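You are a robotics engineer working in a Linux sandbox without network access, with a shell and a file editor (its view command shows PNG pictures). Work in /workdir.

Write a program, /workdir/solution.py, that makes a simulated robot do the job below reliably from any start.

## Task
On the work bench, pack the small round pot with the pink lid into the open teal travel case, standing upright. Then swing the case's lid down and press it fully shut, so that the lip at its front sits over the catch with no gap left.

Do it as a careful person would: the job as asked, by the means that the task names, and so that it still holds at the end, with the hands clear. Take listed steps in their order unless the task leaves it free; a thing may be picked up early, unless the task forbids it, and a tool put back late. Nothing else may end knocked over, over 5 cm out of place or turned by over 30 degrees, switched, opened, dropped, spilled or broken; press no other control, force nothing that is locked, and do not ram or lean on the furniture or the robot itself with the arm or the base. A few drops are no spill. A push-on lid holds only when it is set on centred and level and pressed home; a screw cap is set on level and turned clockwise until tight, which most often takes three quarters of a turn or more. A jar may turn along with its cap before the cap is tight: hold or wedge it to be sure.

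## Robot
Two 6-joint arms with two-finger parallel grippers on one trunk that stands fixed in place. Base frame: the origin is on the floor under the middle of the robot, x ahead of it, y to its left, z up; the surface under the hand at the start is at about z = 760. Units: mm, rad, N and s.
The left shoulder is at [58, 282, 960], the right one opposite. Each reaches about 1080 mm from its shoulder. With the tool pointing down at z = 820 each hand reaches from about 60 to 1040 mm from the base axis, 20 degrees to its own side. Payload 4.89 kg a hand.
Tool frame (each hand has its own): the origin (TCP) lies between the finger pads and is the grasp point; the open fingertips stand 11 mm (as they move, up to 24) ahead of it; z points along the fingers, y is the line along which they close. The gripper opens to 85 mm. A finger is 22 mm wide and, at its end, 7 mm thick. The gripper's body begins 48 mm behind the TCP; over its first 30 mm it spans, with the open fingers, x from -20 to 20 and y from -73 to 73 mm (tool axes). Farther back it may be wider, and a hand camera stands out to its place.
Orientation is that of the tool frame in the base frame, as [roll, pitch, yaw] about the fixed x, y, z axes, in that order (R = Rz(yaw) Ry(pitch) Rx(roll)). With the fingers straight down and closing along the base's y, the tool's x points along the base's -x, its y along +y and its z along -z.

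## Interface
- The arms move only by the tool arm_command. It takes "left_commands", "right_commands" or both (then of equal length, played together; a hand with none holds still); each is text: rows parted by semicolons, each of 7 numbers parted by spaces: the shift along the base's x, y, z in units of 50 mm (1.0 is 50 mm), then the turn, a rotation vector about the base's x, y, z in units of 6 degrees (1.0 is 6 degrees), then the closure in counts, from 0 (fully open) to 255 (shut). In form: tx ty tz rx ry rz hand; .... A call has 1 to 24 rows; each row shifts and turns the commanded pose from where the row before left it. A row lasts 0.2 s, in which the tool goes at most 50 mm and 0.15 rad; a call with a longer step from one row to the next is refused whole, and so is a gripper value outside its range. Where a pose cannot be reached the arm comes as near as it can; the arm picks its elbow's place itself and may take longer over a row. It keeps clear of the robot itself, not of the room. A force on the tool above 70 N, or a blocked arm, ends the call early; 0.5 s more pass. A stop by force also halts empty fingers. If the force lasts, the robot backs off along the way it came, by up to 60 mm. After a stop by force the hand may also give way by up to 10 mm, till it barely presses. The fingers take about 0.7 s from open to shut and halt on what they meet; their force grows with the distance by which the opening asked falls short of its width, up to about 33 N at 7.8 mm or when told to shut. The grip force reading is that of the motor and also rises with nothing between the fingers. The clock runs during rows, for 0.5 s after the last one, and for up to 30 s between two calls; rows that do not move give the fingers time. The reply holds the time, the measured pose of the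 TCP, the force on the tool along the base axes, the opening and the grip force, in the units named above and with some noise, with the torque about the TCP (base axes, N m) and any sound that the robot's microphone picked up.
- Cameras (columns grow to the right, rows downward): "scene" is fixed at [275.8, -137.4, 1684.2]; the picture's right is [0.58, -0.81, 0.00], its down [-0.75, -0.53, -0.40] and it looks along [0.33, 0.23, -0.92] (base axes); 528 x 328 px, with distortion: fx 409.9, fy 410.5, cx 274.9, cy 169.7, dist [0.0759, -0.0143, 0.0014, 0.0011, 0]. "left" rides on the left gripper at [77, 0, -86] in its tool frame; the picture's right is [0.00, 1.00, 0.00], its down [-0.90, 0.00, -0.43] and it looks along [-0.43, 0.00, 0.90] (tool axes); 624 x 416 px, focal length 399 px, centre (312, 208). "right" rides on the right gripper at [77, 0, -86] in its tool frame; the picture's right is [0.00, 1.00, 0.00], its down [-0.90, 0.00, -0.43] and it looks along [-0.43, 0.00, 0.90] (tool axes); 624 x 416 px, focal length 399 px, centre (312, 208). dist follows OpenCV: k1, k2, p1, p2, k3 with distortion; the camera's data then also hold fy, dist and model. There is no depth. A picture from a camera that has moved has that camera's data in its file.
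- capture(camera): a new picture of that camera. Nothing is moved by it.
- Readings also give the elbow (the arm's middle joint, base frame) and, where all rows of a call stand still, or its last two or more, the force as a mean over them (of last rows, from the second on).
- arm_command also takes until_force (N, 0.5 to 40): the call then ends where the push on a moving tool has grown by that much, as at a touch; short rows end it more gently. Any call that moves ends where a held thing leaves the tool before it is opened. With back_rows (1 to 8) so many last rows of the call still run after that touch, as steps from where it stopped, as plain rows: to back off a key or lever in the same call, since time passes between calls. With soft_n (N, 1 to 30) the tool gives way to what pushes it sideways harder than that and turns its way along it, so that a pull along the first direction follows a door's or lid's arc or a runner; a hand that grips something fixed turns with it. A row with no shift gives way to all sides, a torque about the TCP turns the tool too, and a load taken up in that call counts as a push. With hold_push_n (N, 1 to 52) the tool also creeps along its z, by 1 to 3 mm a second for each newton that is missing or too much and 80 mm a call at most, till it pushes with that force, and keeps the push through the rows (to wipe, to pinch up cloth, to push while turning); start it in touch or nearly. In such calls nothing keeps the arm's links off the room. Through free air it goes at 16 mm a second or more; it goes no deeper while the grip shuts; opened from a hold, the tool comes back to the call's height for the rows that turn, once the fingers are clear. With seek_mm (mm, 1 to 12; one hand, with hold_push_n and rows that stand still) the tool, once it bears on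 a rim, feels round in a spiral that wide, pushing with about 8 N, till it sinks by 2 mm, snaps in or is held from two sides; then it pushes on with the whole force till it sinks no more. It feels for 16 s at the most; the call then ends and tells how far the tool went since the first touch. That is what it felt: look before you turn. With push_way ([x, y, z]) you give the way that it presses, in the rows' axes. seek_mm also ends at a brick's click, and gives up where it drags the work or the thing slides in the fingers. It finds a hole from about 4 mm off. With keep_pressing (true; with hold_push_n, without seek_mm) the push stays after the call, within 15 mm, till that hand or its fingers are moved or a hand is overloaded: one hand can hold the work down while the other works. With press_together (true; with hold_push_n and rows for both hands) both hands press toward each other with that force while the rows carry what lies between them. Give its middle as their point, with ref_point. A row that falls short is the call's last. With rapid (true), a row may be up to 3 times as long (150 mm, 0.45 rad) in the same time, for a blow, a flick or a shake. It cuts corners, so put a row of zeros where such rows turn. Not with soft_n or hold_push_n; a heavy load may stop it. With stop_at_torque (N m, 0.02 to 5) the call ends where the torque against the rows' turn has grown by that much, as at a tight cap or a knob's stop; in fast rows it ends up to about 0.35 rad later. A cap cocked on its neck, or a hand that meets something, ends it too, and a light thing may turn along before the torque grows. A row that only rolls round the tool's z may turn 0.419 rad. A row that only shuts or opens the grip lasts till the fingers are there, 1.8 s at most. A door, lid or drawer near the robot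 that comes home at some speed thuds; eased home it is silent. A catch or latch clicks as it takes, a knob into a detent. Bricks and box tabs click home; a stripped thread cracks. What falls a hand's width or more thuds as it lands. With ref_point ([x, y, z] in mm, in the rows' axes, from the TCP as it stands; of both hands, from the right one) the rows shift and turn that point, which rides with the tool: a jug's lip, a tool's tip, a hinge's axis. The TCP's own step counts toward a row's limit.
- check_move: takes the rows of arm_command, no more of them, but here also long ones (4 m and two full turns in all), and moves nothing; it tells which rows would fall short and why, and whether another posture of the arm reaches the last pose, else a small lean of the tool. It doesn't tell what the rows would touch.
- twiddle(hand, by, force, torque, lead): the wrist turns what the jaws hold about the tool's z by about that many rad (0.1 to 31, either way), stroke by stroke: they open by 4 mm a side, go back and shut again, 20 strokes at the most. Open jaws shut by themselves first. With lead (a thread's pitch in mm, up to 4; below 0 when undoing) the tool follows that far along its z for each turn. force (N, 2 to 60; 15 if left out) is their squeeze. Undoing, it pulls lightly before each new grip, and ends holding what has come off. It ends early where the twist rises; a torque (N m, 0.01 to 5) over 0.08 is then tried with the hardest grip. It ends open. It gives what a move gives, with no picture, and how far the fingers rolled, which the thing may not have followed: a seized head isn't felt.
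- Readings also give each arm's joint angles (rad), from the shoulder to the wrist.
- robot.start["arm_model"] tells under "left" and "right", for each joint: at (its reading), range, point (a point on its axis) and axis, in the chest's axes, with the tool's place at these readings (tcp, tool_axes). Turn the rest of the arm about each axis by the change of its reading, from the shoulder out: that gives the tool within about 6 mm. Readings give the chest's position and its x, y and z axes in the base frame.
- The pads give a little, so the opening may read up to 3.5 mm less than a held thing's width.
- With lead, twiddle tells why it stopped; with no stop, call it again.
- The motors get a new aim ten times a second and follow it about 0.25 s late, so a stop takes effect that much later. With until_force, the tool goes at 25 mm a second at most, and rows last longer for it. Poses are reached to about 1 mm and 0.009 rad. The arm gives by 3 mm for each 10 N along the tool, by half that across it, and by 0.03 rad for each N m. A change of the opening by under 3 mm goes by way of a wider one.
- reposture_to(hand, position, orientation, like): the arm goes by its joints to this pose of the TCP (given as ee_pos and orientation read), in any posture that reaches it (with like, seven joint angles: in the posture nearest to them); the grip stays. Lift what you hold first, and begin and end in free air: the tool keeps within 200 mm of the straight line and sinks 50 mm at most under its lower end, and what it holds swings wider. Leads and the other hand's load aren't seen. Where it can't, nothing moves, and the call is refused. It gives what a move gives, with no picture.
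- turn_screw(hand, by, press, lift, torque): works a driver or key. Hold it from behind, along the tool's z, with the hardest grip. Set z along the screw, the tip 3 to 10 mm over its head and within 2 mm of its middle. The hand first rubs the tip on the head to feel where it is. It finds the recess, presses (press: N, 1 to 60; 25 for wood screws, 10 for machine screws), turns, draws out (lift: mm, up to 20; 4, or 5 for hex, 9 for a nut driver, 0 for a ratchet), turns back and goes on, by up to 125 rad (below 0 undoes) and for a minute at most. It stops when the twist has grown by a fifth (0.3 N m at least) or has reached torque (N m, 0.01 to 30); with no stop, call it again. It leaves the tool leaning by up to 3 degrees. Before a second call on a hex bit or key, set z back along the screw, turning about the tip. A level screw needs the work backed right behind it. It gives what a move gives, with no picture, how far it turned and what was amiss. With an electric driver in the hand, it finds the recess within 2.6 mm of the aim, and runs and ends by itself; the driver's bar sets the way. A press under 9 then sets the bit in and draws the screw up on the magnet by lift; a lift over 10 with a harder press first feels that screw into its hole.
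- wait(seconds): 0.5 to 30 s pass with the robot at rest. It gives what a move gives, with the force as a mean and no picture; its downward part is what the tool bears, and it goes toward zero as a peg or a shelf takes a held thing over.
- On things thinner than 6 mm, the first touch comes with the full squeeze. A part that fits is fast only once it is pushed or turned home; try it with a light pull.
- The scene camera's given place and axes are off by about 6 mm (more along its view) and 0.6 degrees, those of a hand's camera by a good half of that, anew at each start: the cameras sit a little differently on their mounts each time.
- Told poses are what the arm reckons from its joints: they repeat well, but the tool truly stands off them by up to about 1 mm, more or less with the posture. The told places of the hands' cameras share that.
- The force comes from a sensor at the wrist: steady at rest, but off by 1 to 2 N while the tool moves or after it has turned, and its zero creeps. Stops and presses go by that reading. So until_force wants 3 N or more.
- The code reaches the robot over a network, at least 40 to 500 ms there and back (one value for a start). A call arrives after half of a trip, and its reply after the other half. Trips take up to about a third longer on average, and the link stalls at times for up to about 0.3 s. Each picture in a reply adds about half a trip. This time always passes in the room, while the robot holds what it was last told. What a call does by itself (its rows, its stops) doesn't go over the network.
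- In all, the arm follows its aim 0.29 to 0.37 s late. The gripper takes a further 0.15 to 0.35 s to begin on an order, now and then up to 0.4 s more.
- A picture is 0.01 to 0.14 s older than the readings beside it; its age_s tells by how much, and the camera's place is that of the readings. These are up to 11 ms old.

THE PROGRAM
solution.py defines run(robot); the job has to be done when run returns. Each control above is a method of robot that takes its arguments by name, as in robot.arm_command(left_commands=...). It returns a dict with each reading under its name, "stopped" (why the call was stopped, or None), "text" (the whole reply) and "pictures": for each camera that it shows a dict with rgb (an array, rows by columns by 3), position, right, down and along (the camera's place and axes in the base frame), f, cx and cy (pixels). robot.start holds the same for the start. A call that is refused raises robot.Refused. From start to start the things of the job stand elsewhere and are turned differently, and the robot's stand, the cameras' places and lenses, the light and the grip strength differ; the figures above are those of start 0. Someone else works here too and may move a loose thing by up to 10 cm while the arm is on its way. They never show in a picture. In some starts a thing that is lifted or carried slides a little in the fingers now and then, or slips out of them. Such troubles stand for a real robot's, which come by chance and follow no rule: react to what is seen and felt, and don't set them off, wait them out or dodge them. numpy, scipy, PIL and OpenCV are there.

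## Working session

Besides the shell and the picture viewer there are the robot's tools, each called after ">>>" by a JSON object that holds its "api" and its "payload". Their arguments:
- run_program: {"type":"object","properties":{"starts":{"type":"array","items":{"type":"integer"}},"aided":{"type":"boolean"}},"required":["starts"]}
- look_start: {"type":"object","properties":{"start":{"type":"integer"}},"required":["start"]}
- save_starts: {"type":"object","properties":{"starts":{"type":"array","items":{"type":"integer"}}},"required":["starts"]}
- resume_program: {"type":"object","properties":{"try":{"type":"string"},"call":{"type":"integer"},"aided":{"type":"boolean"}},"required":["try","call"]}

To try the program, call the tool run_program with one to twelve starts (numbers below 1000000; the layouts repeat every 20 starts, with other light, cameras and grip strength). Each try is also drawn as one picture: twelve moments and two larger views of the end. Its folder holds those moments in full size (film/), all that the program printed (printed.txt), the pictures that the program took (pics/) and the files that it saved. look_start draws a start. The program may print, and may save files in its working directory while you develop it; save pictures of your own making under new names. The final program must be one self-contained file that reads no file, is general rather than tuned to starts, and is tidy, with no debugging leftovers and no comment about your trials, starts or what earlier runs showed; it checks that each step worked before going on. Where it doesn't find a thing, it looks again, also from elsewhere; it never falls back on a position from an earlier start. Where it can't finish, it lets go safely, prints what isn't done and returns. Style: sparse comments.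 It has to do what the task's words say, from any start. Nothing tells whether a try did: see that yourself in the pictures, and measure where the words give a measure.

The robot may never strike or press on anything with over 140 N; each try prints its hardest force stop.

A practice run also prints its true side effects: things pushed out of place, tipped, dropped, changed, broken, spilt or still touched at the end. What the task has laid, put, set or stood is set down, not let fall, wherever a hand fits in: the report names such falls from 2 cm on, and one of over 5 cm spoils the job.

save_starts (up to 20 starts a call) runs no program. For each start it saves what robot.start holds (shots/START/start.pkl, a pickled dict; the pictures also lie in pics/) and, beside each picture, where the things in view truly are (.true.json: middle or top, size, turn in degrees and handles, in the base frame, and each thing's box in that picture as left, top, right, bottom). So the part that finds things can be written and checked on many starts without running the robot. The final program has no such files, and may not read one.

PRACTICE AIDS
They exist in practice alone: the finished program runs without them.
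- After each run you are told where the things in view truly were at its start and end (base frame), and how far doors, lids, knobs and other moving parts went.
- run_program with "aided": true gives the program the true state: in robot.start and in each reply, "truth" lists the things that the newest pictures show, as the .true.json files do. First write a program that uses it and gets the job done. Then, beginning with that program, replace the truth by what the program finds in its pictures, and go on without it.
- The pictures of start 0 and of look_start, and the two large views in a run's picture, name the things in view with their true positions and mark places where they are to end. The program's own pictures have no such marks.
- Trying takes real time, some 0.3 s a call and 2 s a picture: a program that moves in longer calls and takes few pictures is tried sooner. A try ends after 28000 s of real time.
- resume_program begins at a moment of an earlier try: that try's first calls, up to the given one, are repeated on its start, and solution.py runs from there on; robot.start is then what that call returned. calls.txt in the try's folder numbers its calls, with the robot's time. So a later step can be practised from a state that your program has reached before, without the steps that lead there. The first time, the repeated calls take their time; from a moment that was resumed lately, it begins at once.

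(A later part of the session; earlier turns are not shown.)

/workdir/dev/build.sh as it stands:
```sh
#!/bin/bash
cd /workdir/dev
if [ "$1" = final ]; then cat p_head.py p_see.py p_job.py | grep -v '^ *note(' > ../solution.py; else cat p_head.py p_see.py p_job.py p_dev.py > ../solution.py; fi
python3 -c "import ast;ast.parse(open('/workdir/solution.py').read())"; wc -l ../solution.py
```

>>> {"api": "run_program", "payload": {"starts": [46,49,44,56,52,50], "aided": true}}

```text
start 46: the program ran to its end; ended at 41 s after 25 calls; force stops 0; side effects: none; picture: runs/024_start46/film.png
truly, at the start (base frame, mm): case top [342.0, -93.0, 764.0], turned 172.0 degrees; travel case lid middle [331.0, -179.0, 872.0], turned to 108.0 degrees (shut 0.0, open 108.0); large white pump head middle [631.0, 160.0, 992.0], slid to -0.0 (shut 0.0, open 14.0); large white pump top middle [635.0, 155.0, 869.0], turned -146.0 degrees; large white-topped pump bottle middle [635.0, 155.0, 858.0], turned -146.0 degrees; white spray button middle [620.0, 300.0, 871.0], slid to -0.0 (shut 0.0, open 5.0); clear spray cover middle [620.0, 300.0, 867.0], turned 165.0 degrees; white spray top middle [620.0, 300.0, 813.0], turned 165.0 degrees; blue cleaning cloth middle [643.0, -312.0, 763.0], its own corners [[538.0, -214.0, 763.0], [542.0, -411.0, 763.0], [741.0, -407.0, 763.0], [736.0, -210.0, 764.0]], 100% lying open; travel case snap lip middle [329.0, -193.0, 935.0], slid to -0.0 (shut 0.0, open 2.0); small orange pump middle [625.0, 385.0, 871.0], slid to -0.0 (shut 0.0, open 6.0); small white-topped spray bottle middle [620.0, 300.0, 805.0], turned 165.0 degrees; orange pump top middle [620.0, 385.0, 812.0], turned 4.0 degrees; pink pot lid middle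 [295.0, 100.0, 791.0], turned 180.0 degrees; small orange-topped lotion bottle middle [620.0, 385.0, 805.0], turned 4.0 degrees; small funnel middle [760.0, 280.0, 783.0], turned -180.0 degrees
truly, at the end (base frame, mm): pink-lidded travel pot middle [295.0, 100.0, 777.0], turned 180.0 degrees; case top [342.0, -93.0, 764.0], turned 172.0 degrees; travel case lid middle [331.0, -179.0, 872.0], turned to 108.0 degrees (shut 0.0, open 108.0); travel case snap lip middle [329.0, -193.0, 935.0], slid to -0.0 (shut 0.0, open 2.0); small orange pump middle [625.0, 385.0, 871.0], slid to -0.0 (shut 0.0, open 6.0); large white pump head middle [631.0, 160.0, 992.0], slid to -0.0 (shut 0.0, open 14.0); white spray button middle [620.0, 300.0, 871.0], slid to -0.0 (shut 0.0, open 5.0); clear spray cover middle [620.0, 300.0, 867.0], turned 165.0 degrees; pink spray button middle [620.0, 470.0, 871.0], slid to -0.0 (shut 0.0, open 5.0); clear spray cover middle [620.0, 470.0, 867.0], turned -170.0 degrees; orange pump top middle [620.0, 385.0, 812.0], turned 4.0 degrees; white spray top middle [620.0, 300.0, 813.0], turned 165.0 degrees; pink spray top middle [620.0, 470.0, 813.0], turned -170.0 degrees; large white pump top middle [635.0, 155.0, 869.0], turned -146.0 degrees; white pot lid middle [565.0, 470.0, 791.0], turned 180.0 degrees; small orange-topped lotion bottle middle [620.0, 385.0, 805.0], turned 4.0 degrees
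truly, parts that move: travel case lid turns from 0 (shut) to 108 (open) degrees: 108 at the start, 108 to 108 on the way, 108 at the end; large white pump head slides from 0 (shut) to 14 (open) mm: -0 at the start, -0 to -0 on the way, -0 at the end; white spray button slides from 0 (shut) to 5 (open) mm: -0 at the start, -0 to -0 on the way, -0 at the end; travel case snap lip slides from 0 (shut) to 2 (open) mm: -0 at the start, -0 to -0 on the way, -0 at the end; small orange pump slides from 0 (shut) to 6 (open) mm: -0 at the start, -0 to -0 on the way, -0 at the end; pink spray button slides from 0 (shut) to 5 (open) mm: -0 at the start, -0 to -0 on the way, -0 at the end; blue spray button slides from 0 (shut) to 5 (open) mm: -0 at the start, -0 to -0 on the way, -0 at the end
Not done: packing the pot and shutting the case (the pot can't be found)

start 49: the program ran to its end; ended at 30 s after 21 calls; force stops 0; side effects: none; picture: runs/024_start49/film.png
truly, at the start (base frame, mm): pink-lidded travel pot middle [400.0, 150.0, 777.0], turned 180.0 degrees; case top [460.0, -20.0, 764.0], turned -180.0 degrees; travel case lid middle [460.0, -107.0, 872.0], turned to 108.0 degrees (shut 0.0, open 108.0); large white pump head middle [581.0, 210.0, 992.0], slid to -0.0 (shut 0.0, open 14.0); travel case snap lip middle [460.0, -121.0, 935.0], slid to -0.0 (shut 0.0, open 2.0); large white pump top middle [585.0, 205.0, 869.0], turned -146.0 degrees; white spray button middle [570.0, 350.0, 871.0], slid to -0.0 (shut 0.0, open 5.0); clear spray cover middle [570.0, 350.0, 867.0], turned 165.0 degrees; large white-topped pump bottle middle [585.0, 205.0, 858.0], turned -146.0 degrees; white spray top middle [570.0, 350.0, 813.0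], turned 165.0 degrees; small orange pump middle [575.0, 435.0, 871.0], slid to -0.0 (shut 0.0, open 6.0); orange pump top middle [570.0, 435.0, 812.0], turned 4.0 degrees; blue cleaning cloth middle [593.0, -262.0, 763.0], its own corners [[488.0, -164.0, 763.0], [492.0, -361.0, 763.0], [691.0, -357.0, 763.0], [686.0, -160.0, 764.0]], 100% lying open; small white-topped spray bottle middle [570.0, 350.0, 805.0], turned 165.0 degrees; pink spray button middle [570.0, 520.0, 871.0], slid to -0.0 (shut 0.0, open 5.0); clear spray cover middle [570.0, 520.0, 867.0], turned -170.0 degrees
truly, at the end (base frame, mm): pink-lidded travel pot middle [400.0, 150.0, 777.0], turned 180.0 degrees; case top [460.0, -20.0, 764.0], turned -180.0 degrees; travel case lid middle [460.0, -107.0, 872.0], turned to 108.0 degrees (shut 0.0, open 108.0); large white pump head middle [581.0, 210.0, 992.0], slid to -0.0 (shut 0.0, open 14.0); white spray button middle [570.0, 350.0, 871.0], slid to -0.0 (shut 0.0, open 5.0); clear spray cover middle [570.0, 350.0, 867.0], turned 165.0 degrees; small orange pump middle [575.0, 435.0, 871.0], slid to -0.0 (shut 0.0, open 6.0); large white pump top middle [585.0, 205.0, 869.0], turned -146.0 degrees; white spray top middle [570.0, 350.0, 813.0], turned 165.0 degrees; orange pump top middle [570.0, 435.0, 812.0], turned 4.0 degrees; pink spray button middle [570.0, 520.0, 871.0], slid to -0.0 (shut 0.0, open 5.0); travel case snap lip middle [460.0, -121.0, 935.0], slid to -0.0 (shut 0.0, open 2.0); pink spray top middle [570.0, 520.0, 813.0], turned -170.0 degrees; small white-topped spray bottle middle [570.0, 350.0, 805.0], turned 165.0 degrees; small orange-topped lotion bottle middle [570.0, 435.0, 805.0], turned 4.0 degrees; large white-topped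 pump bottle middle [585.0, 205.0, 858.0], turned -146.0 degrees
truly, parts that move: travel case lid turns from 0 (shut) to 108 (open) degrees: 108 at the start, 108 to 108 on the way, 108 at the end; large white pump head slides from 0 (shut) to 14 (open) mm: -0 at the start, -0 to -0 on the way, -0 at the end; travel case snap lip slides from 0 (shut) to 2 (open) mm: -0 at the start, -0 to -0 on the way, -0 at the end; white spray button slides from 0 (shut) to 5 (open) mm: -0 at the start, -0 to -0 on the way, -0 at the end; small orange pump slides from 0 (shut) to 6 (open) mm: -0 at the start, -0 to -0 on the way, -0 at the end; pink spray button slides from 0 (shut) to 5 (open) mm: -0 at the start, -0 to -0 on the way, -0 at the end
Not done: packing the pot and shutting the case (the pot can't be found)

start 44: the program ran to its end; ended at 49 s after 29 calls; force stops 0; side effects: none; picture: runs/024_start44/film.png
truly, at the start (base frame, mm): pink-lidded travel pot middle [409.0, 100.0, 777.0], turned 180.0 degrees; case top [469.0, -70.0, 764.0], turned 180.0 degrees; travel case lid middle [469.0, -157.0, 872.0], turned to 108.0 degrees (shut 0.0, open 108.0); large white pump head middle [632.0, 160.0, 992.0], slid to -0.0 (shut 0.0, open 14.0); travel case snap lip middle [469.0, -172.0, 935.0], slid to -0.0 (shut 0.0, open 2.0); large white pump top middle [635.0, 155.0, 869.0], turned -146.0 degrees; large white-topped pump bottle middle [635.0, 155.0, 858.0], turned -146.0 degrees; white spray button middle [620.0, 300.0, 871.0], slid to -0.0 (shut 0.0, open 5.0); clear spray cover middle [620.0, 300.0, 867.0], turned 165.0 degrees; white spray top middle [620.0, 300.0, 813.0], turned 165.0 degrees; pink pot lid middle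 [409.0, 100.0, 791.0], turned 180.0 degrees; travel case middle [469.0, -70.0, 784.0], turned 180.0 degrees; small orange pump middle [625.0, 385.0, 871.0], slid to -0.0 (shut 0.0, open 6.0); small white-topped spray bottle middle [620.0, 300.0, 805.0], turned 165.0 degrees; blue cleaning cloth middle [642.0, -312.0, 763.0], its own corners [[538.0, -214.0, 763.0], [542.0, -411.0, 763.0], [741.0, -407.0, 763.0], [736.0, -210.0, 764.0]], 100% lying open; orange pump top middle [620.0, 385.0, 812.0], turned 4.0 degrees
truly, at the end (base frame, mm): pink-lidded travel pot middle [409.0, 100.0, 777.0], turned 180.0 degrees; case top [469.0, -70.0, 764.0], turned 180.0 degrees; travel case lid middle [469.0, -157.0, 872.0], turned to 108.0 degrees (shut 0.0, open 108.0); travel case snap lip middle [469.0, -172.0, 935.0], slid to -0.0 (shut 0.0, open 2.0); small orange pump middle [625.0, 385.0, 871.0], slid to -0.0 (shut 0.0, open 6.0); large white pump head middle [632.0, 160.0, 992.0], slid to -0.0 (shut 0.0, open 14.0); white spray button middle [620.0, 300.0, 871.0], slid to -0.0 (shut 0.0, open 5.0); clear spray cover middle [620.0, 300.0, 867.0], turned 165.0 degrees; pink spray button middle [620.0, 470.0, 871.0], slid to -0.0 (shut 0.0, open 5.0); clear spray cover middle [620.0, 470.0, 867.0], turned -170.0 degrees; orange pump top middle [620.0, 385.0, 812.0], turned 4.0 degrees; white spray top middle [620.0, 300.0, 813.0], turned 165.0 degrees; pink spray top middle [620.0, 470.0, 813.0], turned -170.0 degrees; large white pump top middle [635.0, 155.0, 869.0], turned -146.0 degrees; small orange-topped lotion bottle middle [620.0, 385.0, 805.0], turned 4.0 degrees; small white-topped spray bottle middle [620.0, 300.0, 805.0], turned 165.0 degrees
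truly, parts that move: travel case lid turns from 0 (shut) to 108 (open) degrees: 108 at the start, 108 to 108 on the way, 108 at the end; large white pump head slides from 0 (shut) to 14 (open) mm: -0 at the start, -0 to -0 on the way, -0 at the end; travel case snap lip slides from 0 (shut) to 2 (open) mm: -0 at the start, -0 to -0 on the way, -0 at the end; white spray button slides from 0 (shut) to 5 (open) mm: -0 at the start, -0 to -0 on the way, -0 at the end; small orange pump slides from 0 (shut) to 6 (open) mm: -0 at the start, -0 to -0 on the way, -0 at the end; pink spray button slides from 0 (shut) to 5 (open) mm: -0 at the start, -0 to -0 on the way, -0 at the end; blue spray button slides from 0 (shut) to 5 (open) mm: -0 at the start, -0 to -0 on the way, -0 at the end
Not done: packing the pot and shutting the case (the pot can't be found)

start 56: the program ran to its end; ended at 40 s after 25 calls; force stops 0; side effects: none; picture: runs/024_start56/film.png
truly, at the start (base frame, mm): pink-lidded travel pot middle [463.0, 100.0, 777.0], turned 180.0 degrees; case top [504.0, -58.0, 764.0], turned 177.0 degrees; travel case lid middle [499.0, -145.0, 872.0], turned to 108.0 degrees (shut 0.0, open 108.0); large white pump head middle [582.0, 160.0, 992.0], slid to -0.0 (shut 0.0, open 14.0); travel case snap lip middle [498.0, -159.0, 935.0], slid to -0.0 (shut 0.0, open 2.0); large white pump top middle [585.0, 155.0, 869.0], turned -146.0 degrees; white spray button middle [570.0, 300.0, 871.0], slid to -0.0 (shut 0.0, open 5.0); clear spray cover middle [570.0, 300.0, 867.0], turned 165.0 degrees; small orange pump middle [575.0, 385.0, 871.0], slid to -0.0 (shut 0.0, open 6.0); white spray top middle [570.0, 300.0, 813.0],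 turned 165.0 degrees; white screw cap middle [850.0, 280.0, 930.0], turned -96.0 degrees; green screw cap middle [840.0, 160.0, 930.0], turned -90.0 degrees; large white-topped pump bottle middle [585.0, 155.0, 858.0], turned -146.0 degrees; orange pump top middle [570.0, 385.0, 812.0], turned 4.0 degrees; blue cleaning cloth middle [592.0, -312.0, 763.0], its own corners [[488.0, -214.0, 763.0], [492.0, -411.0, 763.0], [691.0, -407.0, 763.0], [686.0, -210.0, 764.0]], 100% lying open; pink spray button middle [570.0, 470.0, 871.0], slid to -0.0 (shut 0.0, open 5.0)
truly, at the end (base frame, mm): pink-lidded travel pot middle [463.0, 100.0, 777.0], turned 180.0 degrees; case top [504.0, -58.0, 764.0], turned 177.0 degrees; travel case lid middle [499.0, -145.0, 872.0], turned to 108.0 degrees (shut 0.0, open 108.0); small orange pump middle [575.0, 385.0, 871.0], slid to -0.0 (shut 0.0, open 6.0); large white pump head middle [582.0, 160.0, 992.0], slid to -0.0 (shut 0.0, open 14.0); white spray button middle [570.0, 300.0, 871.0], slid to -0.0 (shut 0.0, open 5.0); clear spray cover middle [570.0, 300.0, 867.0], turned 165.0 degrees; pink spray button middle [570.0, 470.0, 871.0], slid to -0.0 (shut 0.0, open 5.0); clear spray cover middle [570.0, 470.0, 867.0], turned -170.0 degrees; travel case snap lip middle [498.0, -159.0, 935.0], slid to -0.0 (shut 0.0, open 2.0); orange pump top middle [570.0, 385.0, 812.0], turned 4.0 degrees; white spray top middle [570.0, 300.0, 813.0], turned 165.0 degrees; pink spray top middle [570.0, 470.0, 813.0], turned -170.0 degrees; large white pump top middle [585.0, 155.0, 869.0], turned -146.0 degrees; small orange-topped lotion bottle middle [570.0, 385.0, 805.0], turned 4.0 degrees; small white-topped spray bottle middle [570.0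, 300.0, 805.0], turned 165.0 degrees
truly, parts that move: travel case lid turns from 0 (shut) to 108 (open) degrees: 108 at the start, 108 to 108 on the way, 108 at the end; large white pump head slides from 0 (shut) to 14 (open) mm: -0 at the start, -0 to -0 on the way, -0 at the end; travel case snap lip slides from 0 (shut) to 2 (open) mm: -0 at the start, -0 to -0 on the way, -0 at the end; white spray button slides from 0 (shut) to 5 (open) mm: -0 at the start, -0 to -0 on the way, -0 at the end; small orange pump slides from 0 (shut) to 6 (open) mm: -0 at the start, -0 to -0 on the way, -0 at the end; pink spray button slides from 0 (shut) to 5 (open) mm: -0 at the start, -0 to -0 on the way, -0 at the end; blue spray button slides from 0 (shut) to 5 (open) mm: -0 at the start, -0 to -0 on the way, -0 at the end
Not done: packing the pot and shutting the case (the pot can't be found)

start 52: the program ran to its end; ended at 34 s after 21 calls; force stops 0; side effects: none; picture: runs/024_start52/film.png
truly, at the start (base frame, mm): pink-lidded travel pot middle [430.0, 186.0, 777.0], turned 180.0 degrees; case top [510.0, -65.0, 764.0], turned 171.0 degrees; travel case lid middle [497.0, -151.0, 872.0], turned to 108.0 degrees (shut 0.0, open 108.0); large white pump head middle [582.0, 210.0, 992.0], slid to -0.0 (shut 0.0, open 14.0); large white pump top middle [585.0, 205.0, 869.0], turned -146.0 degrees; white screw cap middle [850.0, 330.0, 930.0], turned -96.0 degrees; white spray button middle [570.0, 350.0, 871.0], slid to -0.0 (shut 0.0, open 5.0); green screw cap middle [840.0, 210.0, 930.0], turned -90.0 degrees; small orange pump middle [575.0, 435.0, 871.0], slid to -0.0 (shut 0.0, open 6.0); white spray top middle [570.0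, 350.0, 813.0], turned 165.0 degrees; travel case snap lip middle [495.0, -165.0, 935.0], slid to -0.0 (shut 0.0, open 2.0); large white-topped pump bottle middle [585.0, 205.0, 858.0], turned -146.0 degrees; orange pump top middle [570.0, 435.0, 812.0], turned 4.0 degrees; small white-topped spray bottle middle [570.0, 350.0, 805.0], turned 165.0 degrees; water refill bottle middle [850.0, 330.0, 848.0], turned -96.0 degrees; pink spray button middle [570.0, 520.0, 871.0], slid to -0.0 (shut 0.0, open 5.0)
truly, at the end (base frame, mm): pink-lidded travel pot middle [430.0, 186.0, 777.0], turned 180.0 degrees; case top [510.0, -65.0, 764.0], turned 171.0 degrees; travel case lid middle [497.0, -151.0, 872.0], turned to 108.0 degrees (shut 0.0, open 108.0); large white pump head middle [582.0, 210.0, 992.0], slid to -0.0 (shut 0.0, open 14.0); white spray button middle [570.0, 350.0, 871.0], slid to -0.0 (shut 0.0, open 5.0); clear spray cover middle [570.0, 350.0, 867.0], turned 165.0 degrees; small orange pump middle [575.0, 435.0, 871.0], slid to -0.0 (shut 0.0, open 6.0); travel case snap lip middle [495.0, -165.0, 935.0], slid to -0.0 (shut 0.0, open 2.0); large white pump top middle [585.0, 205.0, 869.0], turned -146.0 degrees; white spray top middle [570.0, 350.0, 813.0], turned 165.0 degrees; orange pump top middle [570.0, 435.0, 812.0], turned 4.0 degrees; pink spray top middle [570.0, 520.0, 813.0], turned -170.0 degrees; small white-topped spray bottle middle [570.0, 350.0, 805.0], turned 165.0 degrees; small orange-topped lotion bottle middle [570.0, 435.0, 805.0], turned 4.0 degrees; large white-topped pump bottle middle [585.0, 205.0, 858.0], turned -146.0 degrees; small pink-topped spray bottle middle [570.0, 520.0, 805.0], turned -170.0 degrees
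truly, parts that move: travel case lid turns from 0 (shut) to 108 (open) degrees: 108 at the start, 108 to 108 on the way, 108 at the end; large white pump head slides from 0 (shut) to 14 (open) mm: -0 at the start, -0 to -0 on the way, -0 at the end; white spray button slides from 0 (shut) to 5 (open) mm: -0 at the start, -0 to -0 on the way, -0 at the end; small orange pump slides from 0 (shut) to 6 (open) mm: -0 at the start, -0 to -0 on the way, -0 at the end; travel case snap lip slides from 0 (shut) to 2 (open) mm: -0 at the start, -0 to -0 on the way, -0 at the end; pink spray button slides from 0 (shut) to 5 (open) mm: -0 at the start, -0 to -0 on the way, -0 at the end
Not done: packing the pot and shutting the case (the pot can't be found)

start 50: the program ran to its end; ended at 152 s after 78 calls; force stops 0; side effects: none; picture: runs/024_start50/film.png
truly, at the start (base frame, mm): pink-lidded travel pot middle [390.0, 200.0, 777.0], turned 180.0 degrees; case top [450.0, 30.0, 764.0], turned -180.0 degrees; travel case lid middle [450.0, -57.0, 872.0], turned to 108.0 degrees (shut 0.0, open 108.0); large white pump head middle [581.0, 260.0, 992.0], slid to -0.0 (shut 0.0, open 14.0); travel case snap lip middle [450.0, -71.0, 935.0], slid to -0.0 (shut 0.0, open 2.0); large white pump top middle [585.0, 255.0, 869.0], turned -146.0 degrees; white spray button middle [570.0, 400.0, 871.0], slid to -0.0 (shut 0.0, open 5.0); clear spray cover middle [570.0, 400.0, 867.0], turned 165.0 degrees; white spray top middle [570.0, 400.0, 813.0], turned 165.0 degrees; small orange pump middle [575.0, 485.0, 871.0], slid to -0.0 (shut 0.0, open 6.0); large white-topped pump bottle middle [585.0, 255.0, 858.0], turned -146.0 degrees; orange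 pump top middle [570.0, 485.0, 812.0], turned 4.0 degrees; small white-topped spray bottle middle [570.0, 400.0, 805.0], turned 165.0 degrees; pink spray button middle [570.0, 570.0, 871.0], slid to -0.0 (shut 0.0, open 5.0); clear spray cover middle [570.0, 570.0, 867.0], turned -170.0 degrees; small orange-topped lotion bottle middle [570.0, 485.0, 805.0], turned 4.0 degrees
truly, at the end (base frame, mm): pink-lidded travel pot middle [449.0, 32.0, 781.0], turned 90.0 degrees; case top [450.0, 29.0, 764.0], turned -180.0 degrees; travel case lid middle [450.0, 31.0, 810.0], turned to -0.0 degrees (shut 0.0, open 108.0); large white pump head middle [581.0, 260.0, 992.0], slid to -0.0 (shut 0.0, open 14.0); large white pump top middle [585.0, 255.0, 869.0], turned -146.0 degrees; white spray button middle [570.0, 400.0, 871.0], slid to -0.0 (shut 0.0, open 5.0); clear spray cover middle [570.0, 400.0, 867.0], turned 165.0 degrees; white spray top middle [570.0, 400.0, 813.0], turned 165.0 degrees; orange pump top middle [570.0, 485.0, 812.0], turned 4.0 degrees; large white-topped pump bottle middle [585.0, 255.0, 858.0], turned -146.0 degrees; small white-topped spray bottle middle [570.0, 400.0, 805.0], turned 165.0 degrees; pink spray top middle [570.0, 570.0, 813.0], turned -170.0 degrees; small orange-topped lotion bottle middle [570.0, 485.0, 805.0], turned 4.0 degrees; small pink-topped spray bottle middle [570.0, 570.0, 805.0], turned -170.0 degrees; travel case snap lip middle [450.0, 96.0, 804.0], slid to 0.0 (shut 0.0, open 2.0); blue cleaning cloth middle [593.0, -212.0, 763.0], its own corners [[488.0, -114.0, 763.0], [492.0, -311.0, 763.0], [691.0, -307.0, 763.0], [686.0, -110.0, 764.0]], 100% lying open
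truly, parts that move: travel case lid turns from 0 (shut) to 108 (open) degrees: 108 at the start, -0 to 108 on the way, -0 at the end; large white pump head slides from 0 (shut) to 14 (open) mm: -0 at the start, -0 to -0 on the way, -0 at the end; travel case snap lip slides from 0 (shut) to 2 (open) mm: -0 at the start, -0 to 0.2 on the way, 0 at the end; white spray button slides from 0 (shut) to 5 (open) mm: -0 at the start, -0 to -0 on the way, -0 at the end; small orange pump slides from 0 (shut) to 6 (open) mm: -0 at the start, -0 to -0 on the way, -0 at the end; pink spray button slides from 0 (shut) to 5 (open) mm: -0 at the start, -0 to -0 on the way, -0 at the end
```

```bash
cd /workdir/dev && ./build.sh final && awk 'length>120{print FNR": "length}' ../solution.py; grep -n 'note(\|open(\|pickle\|truth\|FAULT\|print(' ../solution.py; grep -n '^ *#' ../solution.py; cp ../solution.py final_v4.py; md5sum ../solution.py
```

```text
824 ../solution.py
822:        print(f"Not done: {' and '.join(name for name, _ in steps)} ({trouble})")
15:# Case frame: origin on the bench under its middle, x along the hinge, y to the catch.
96:# ---------------------------------------------------------------- seeing
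441:# ---------------------------------------------------------------- moving
538:# ---------------------------------------------------------------- the job
ad0f2700420eeedf0291743cebc46ac6  ../solution.py
```

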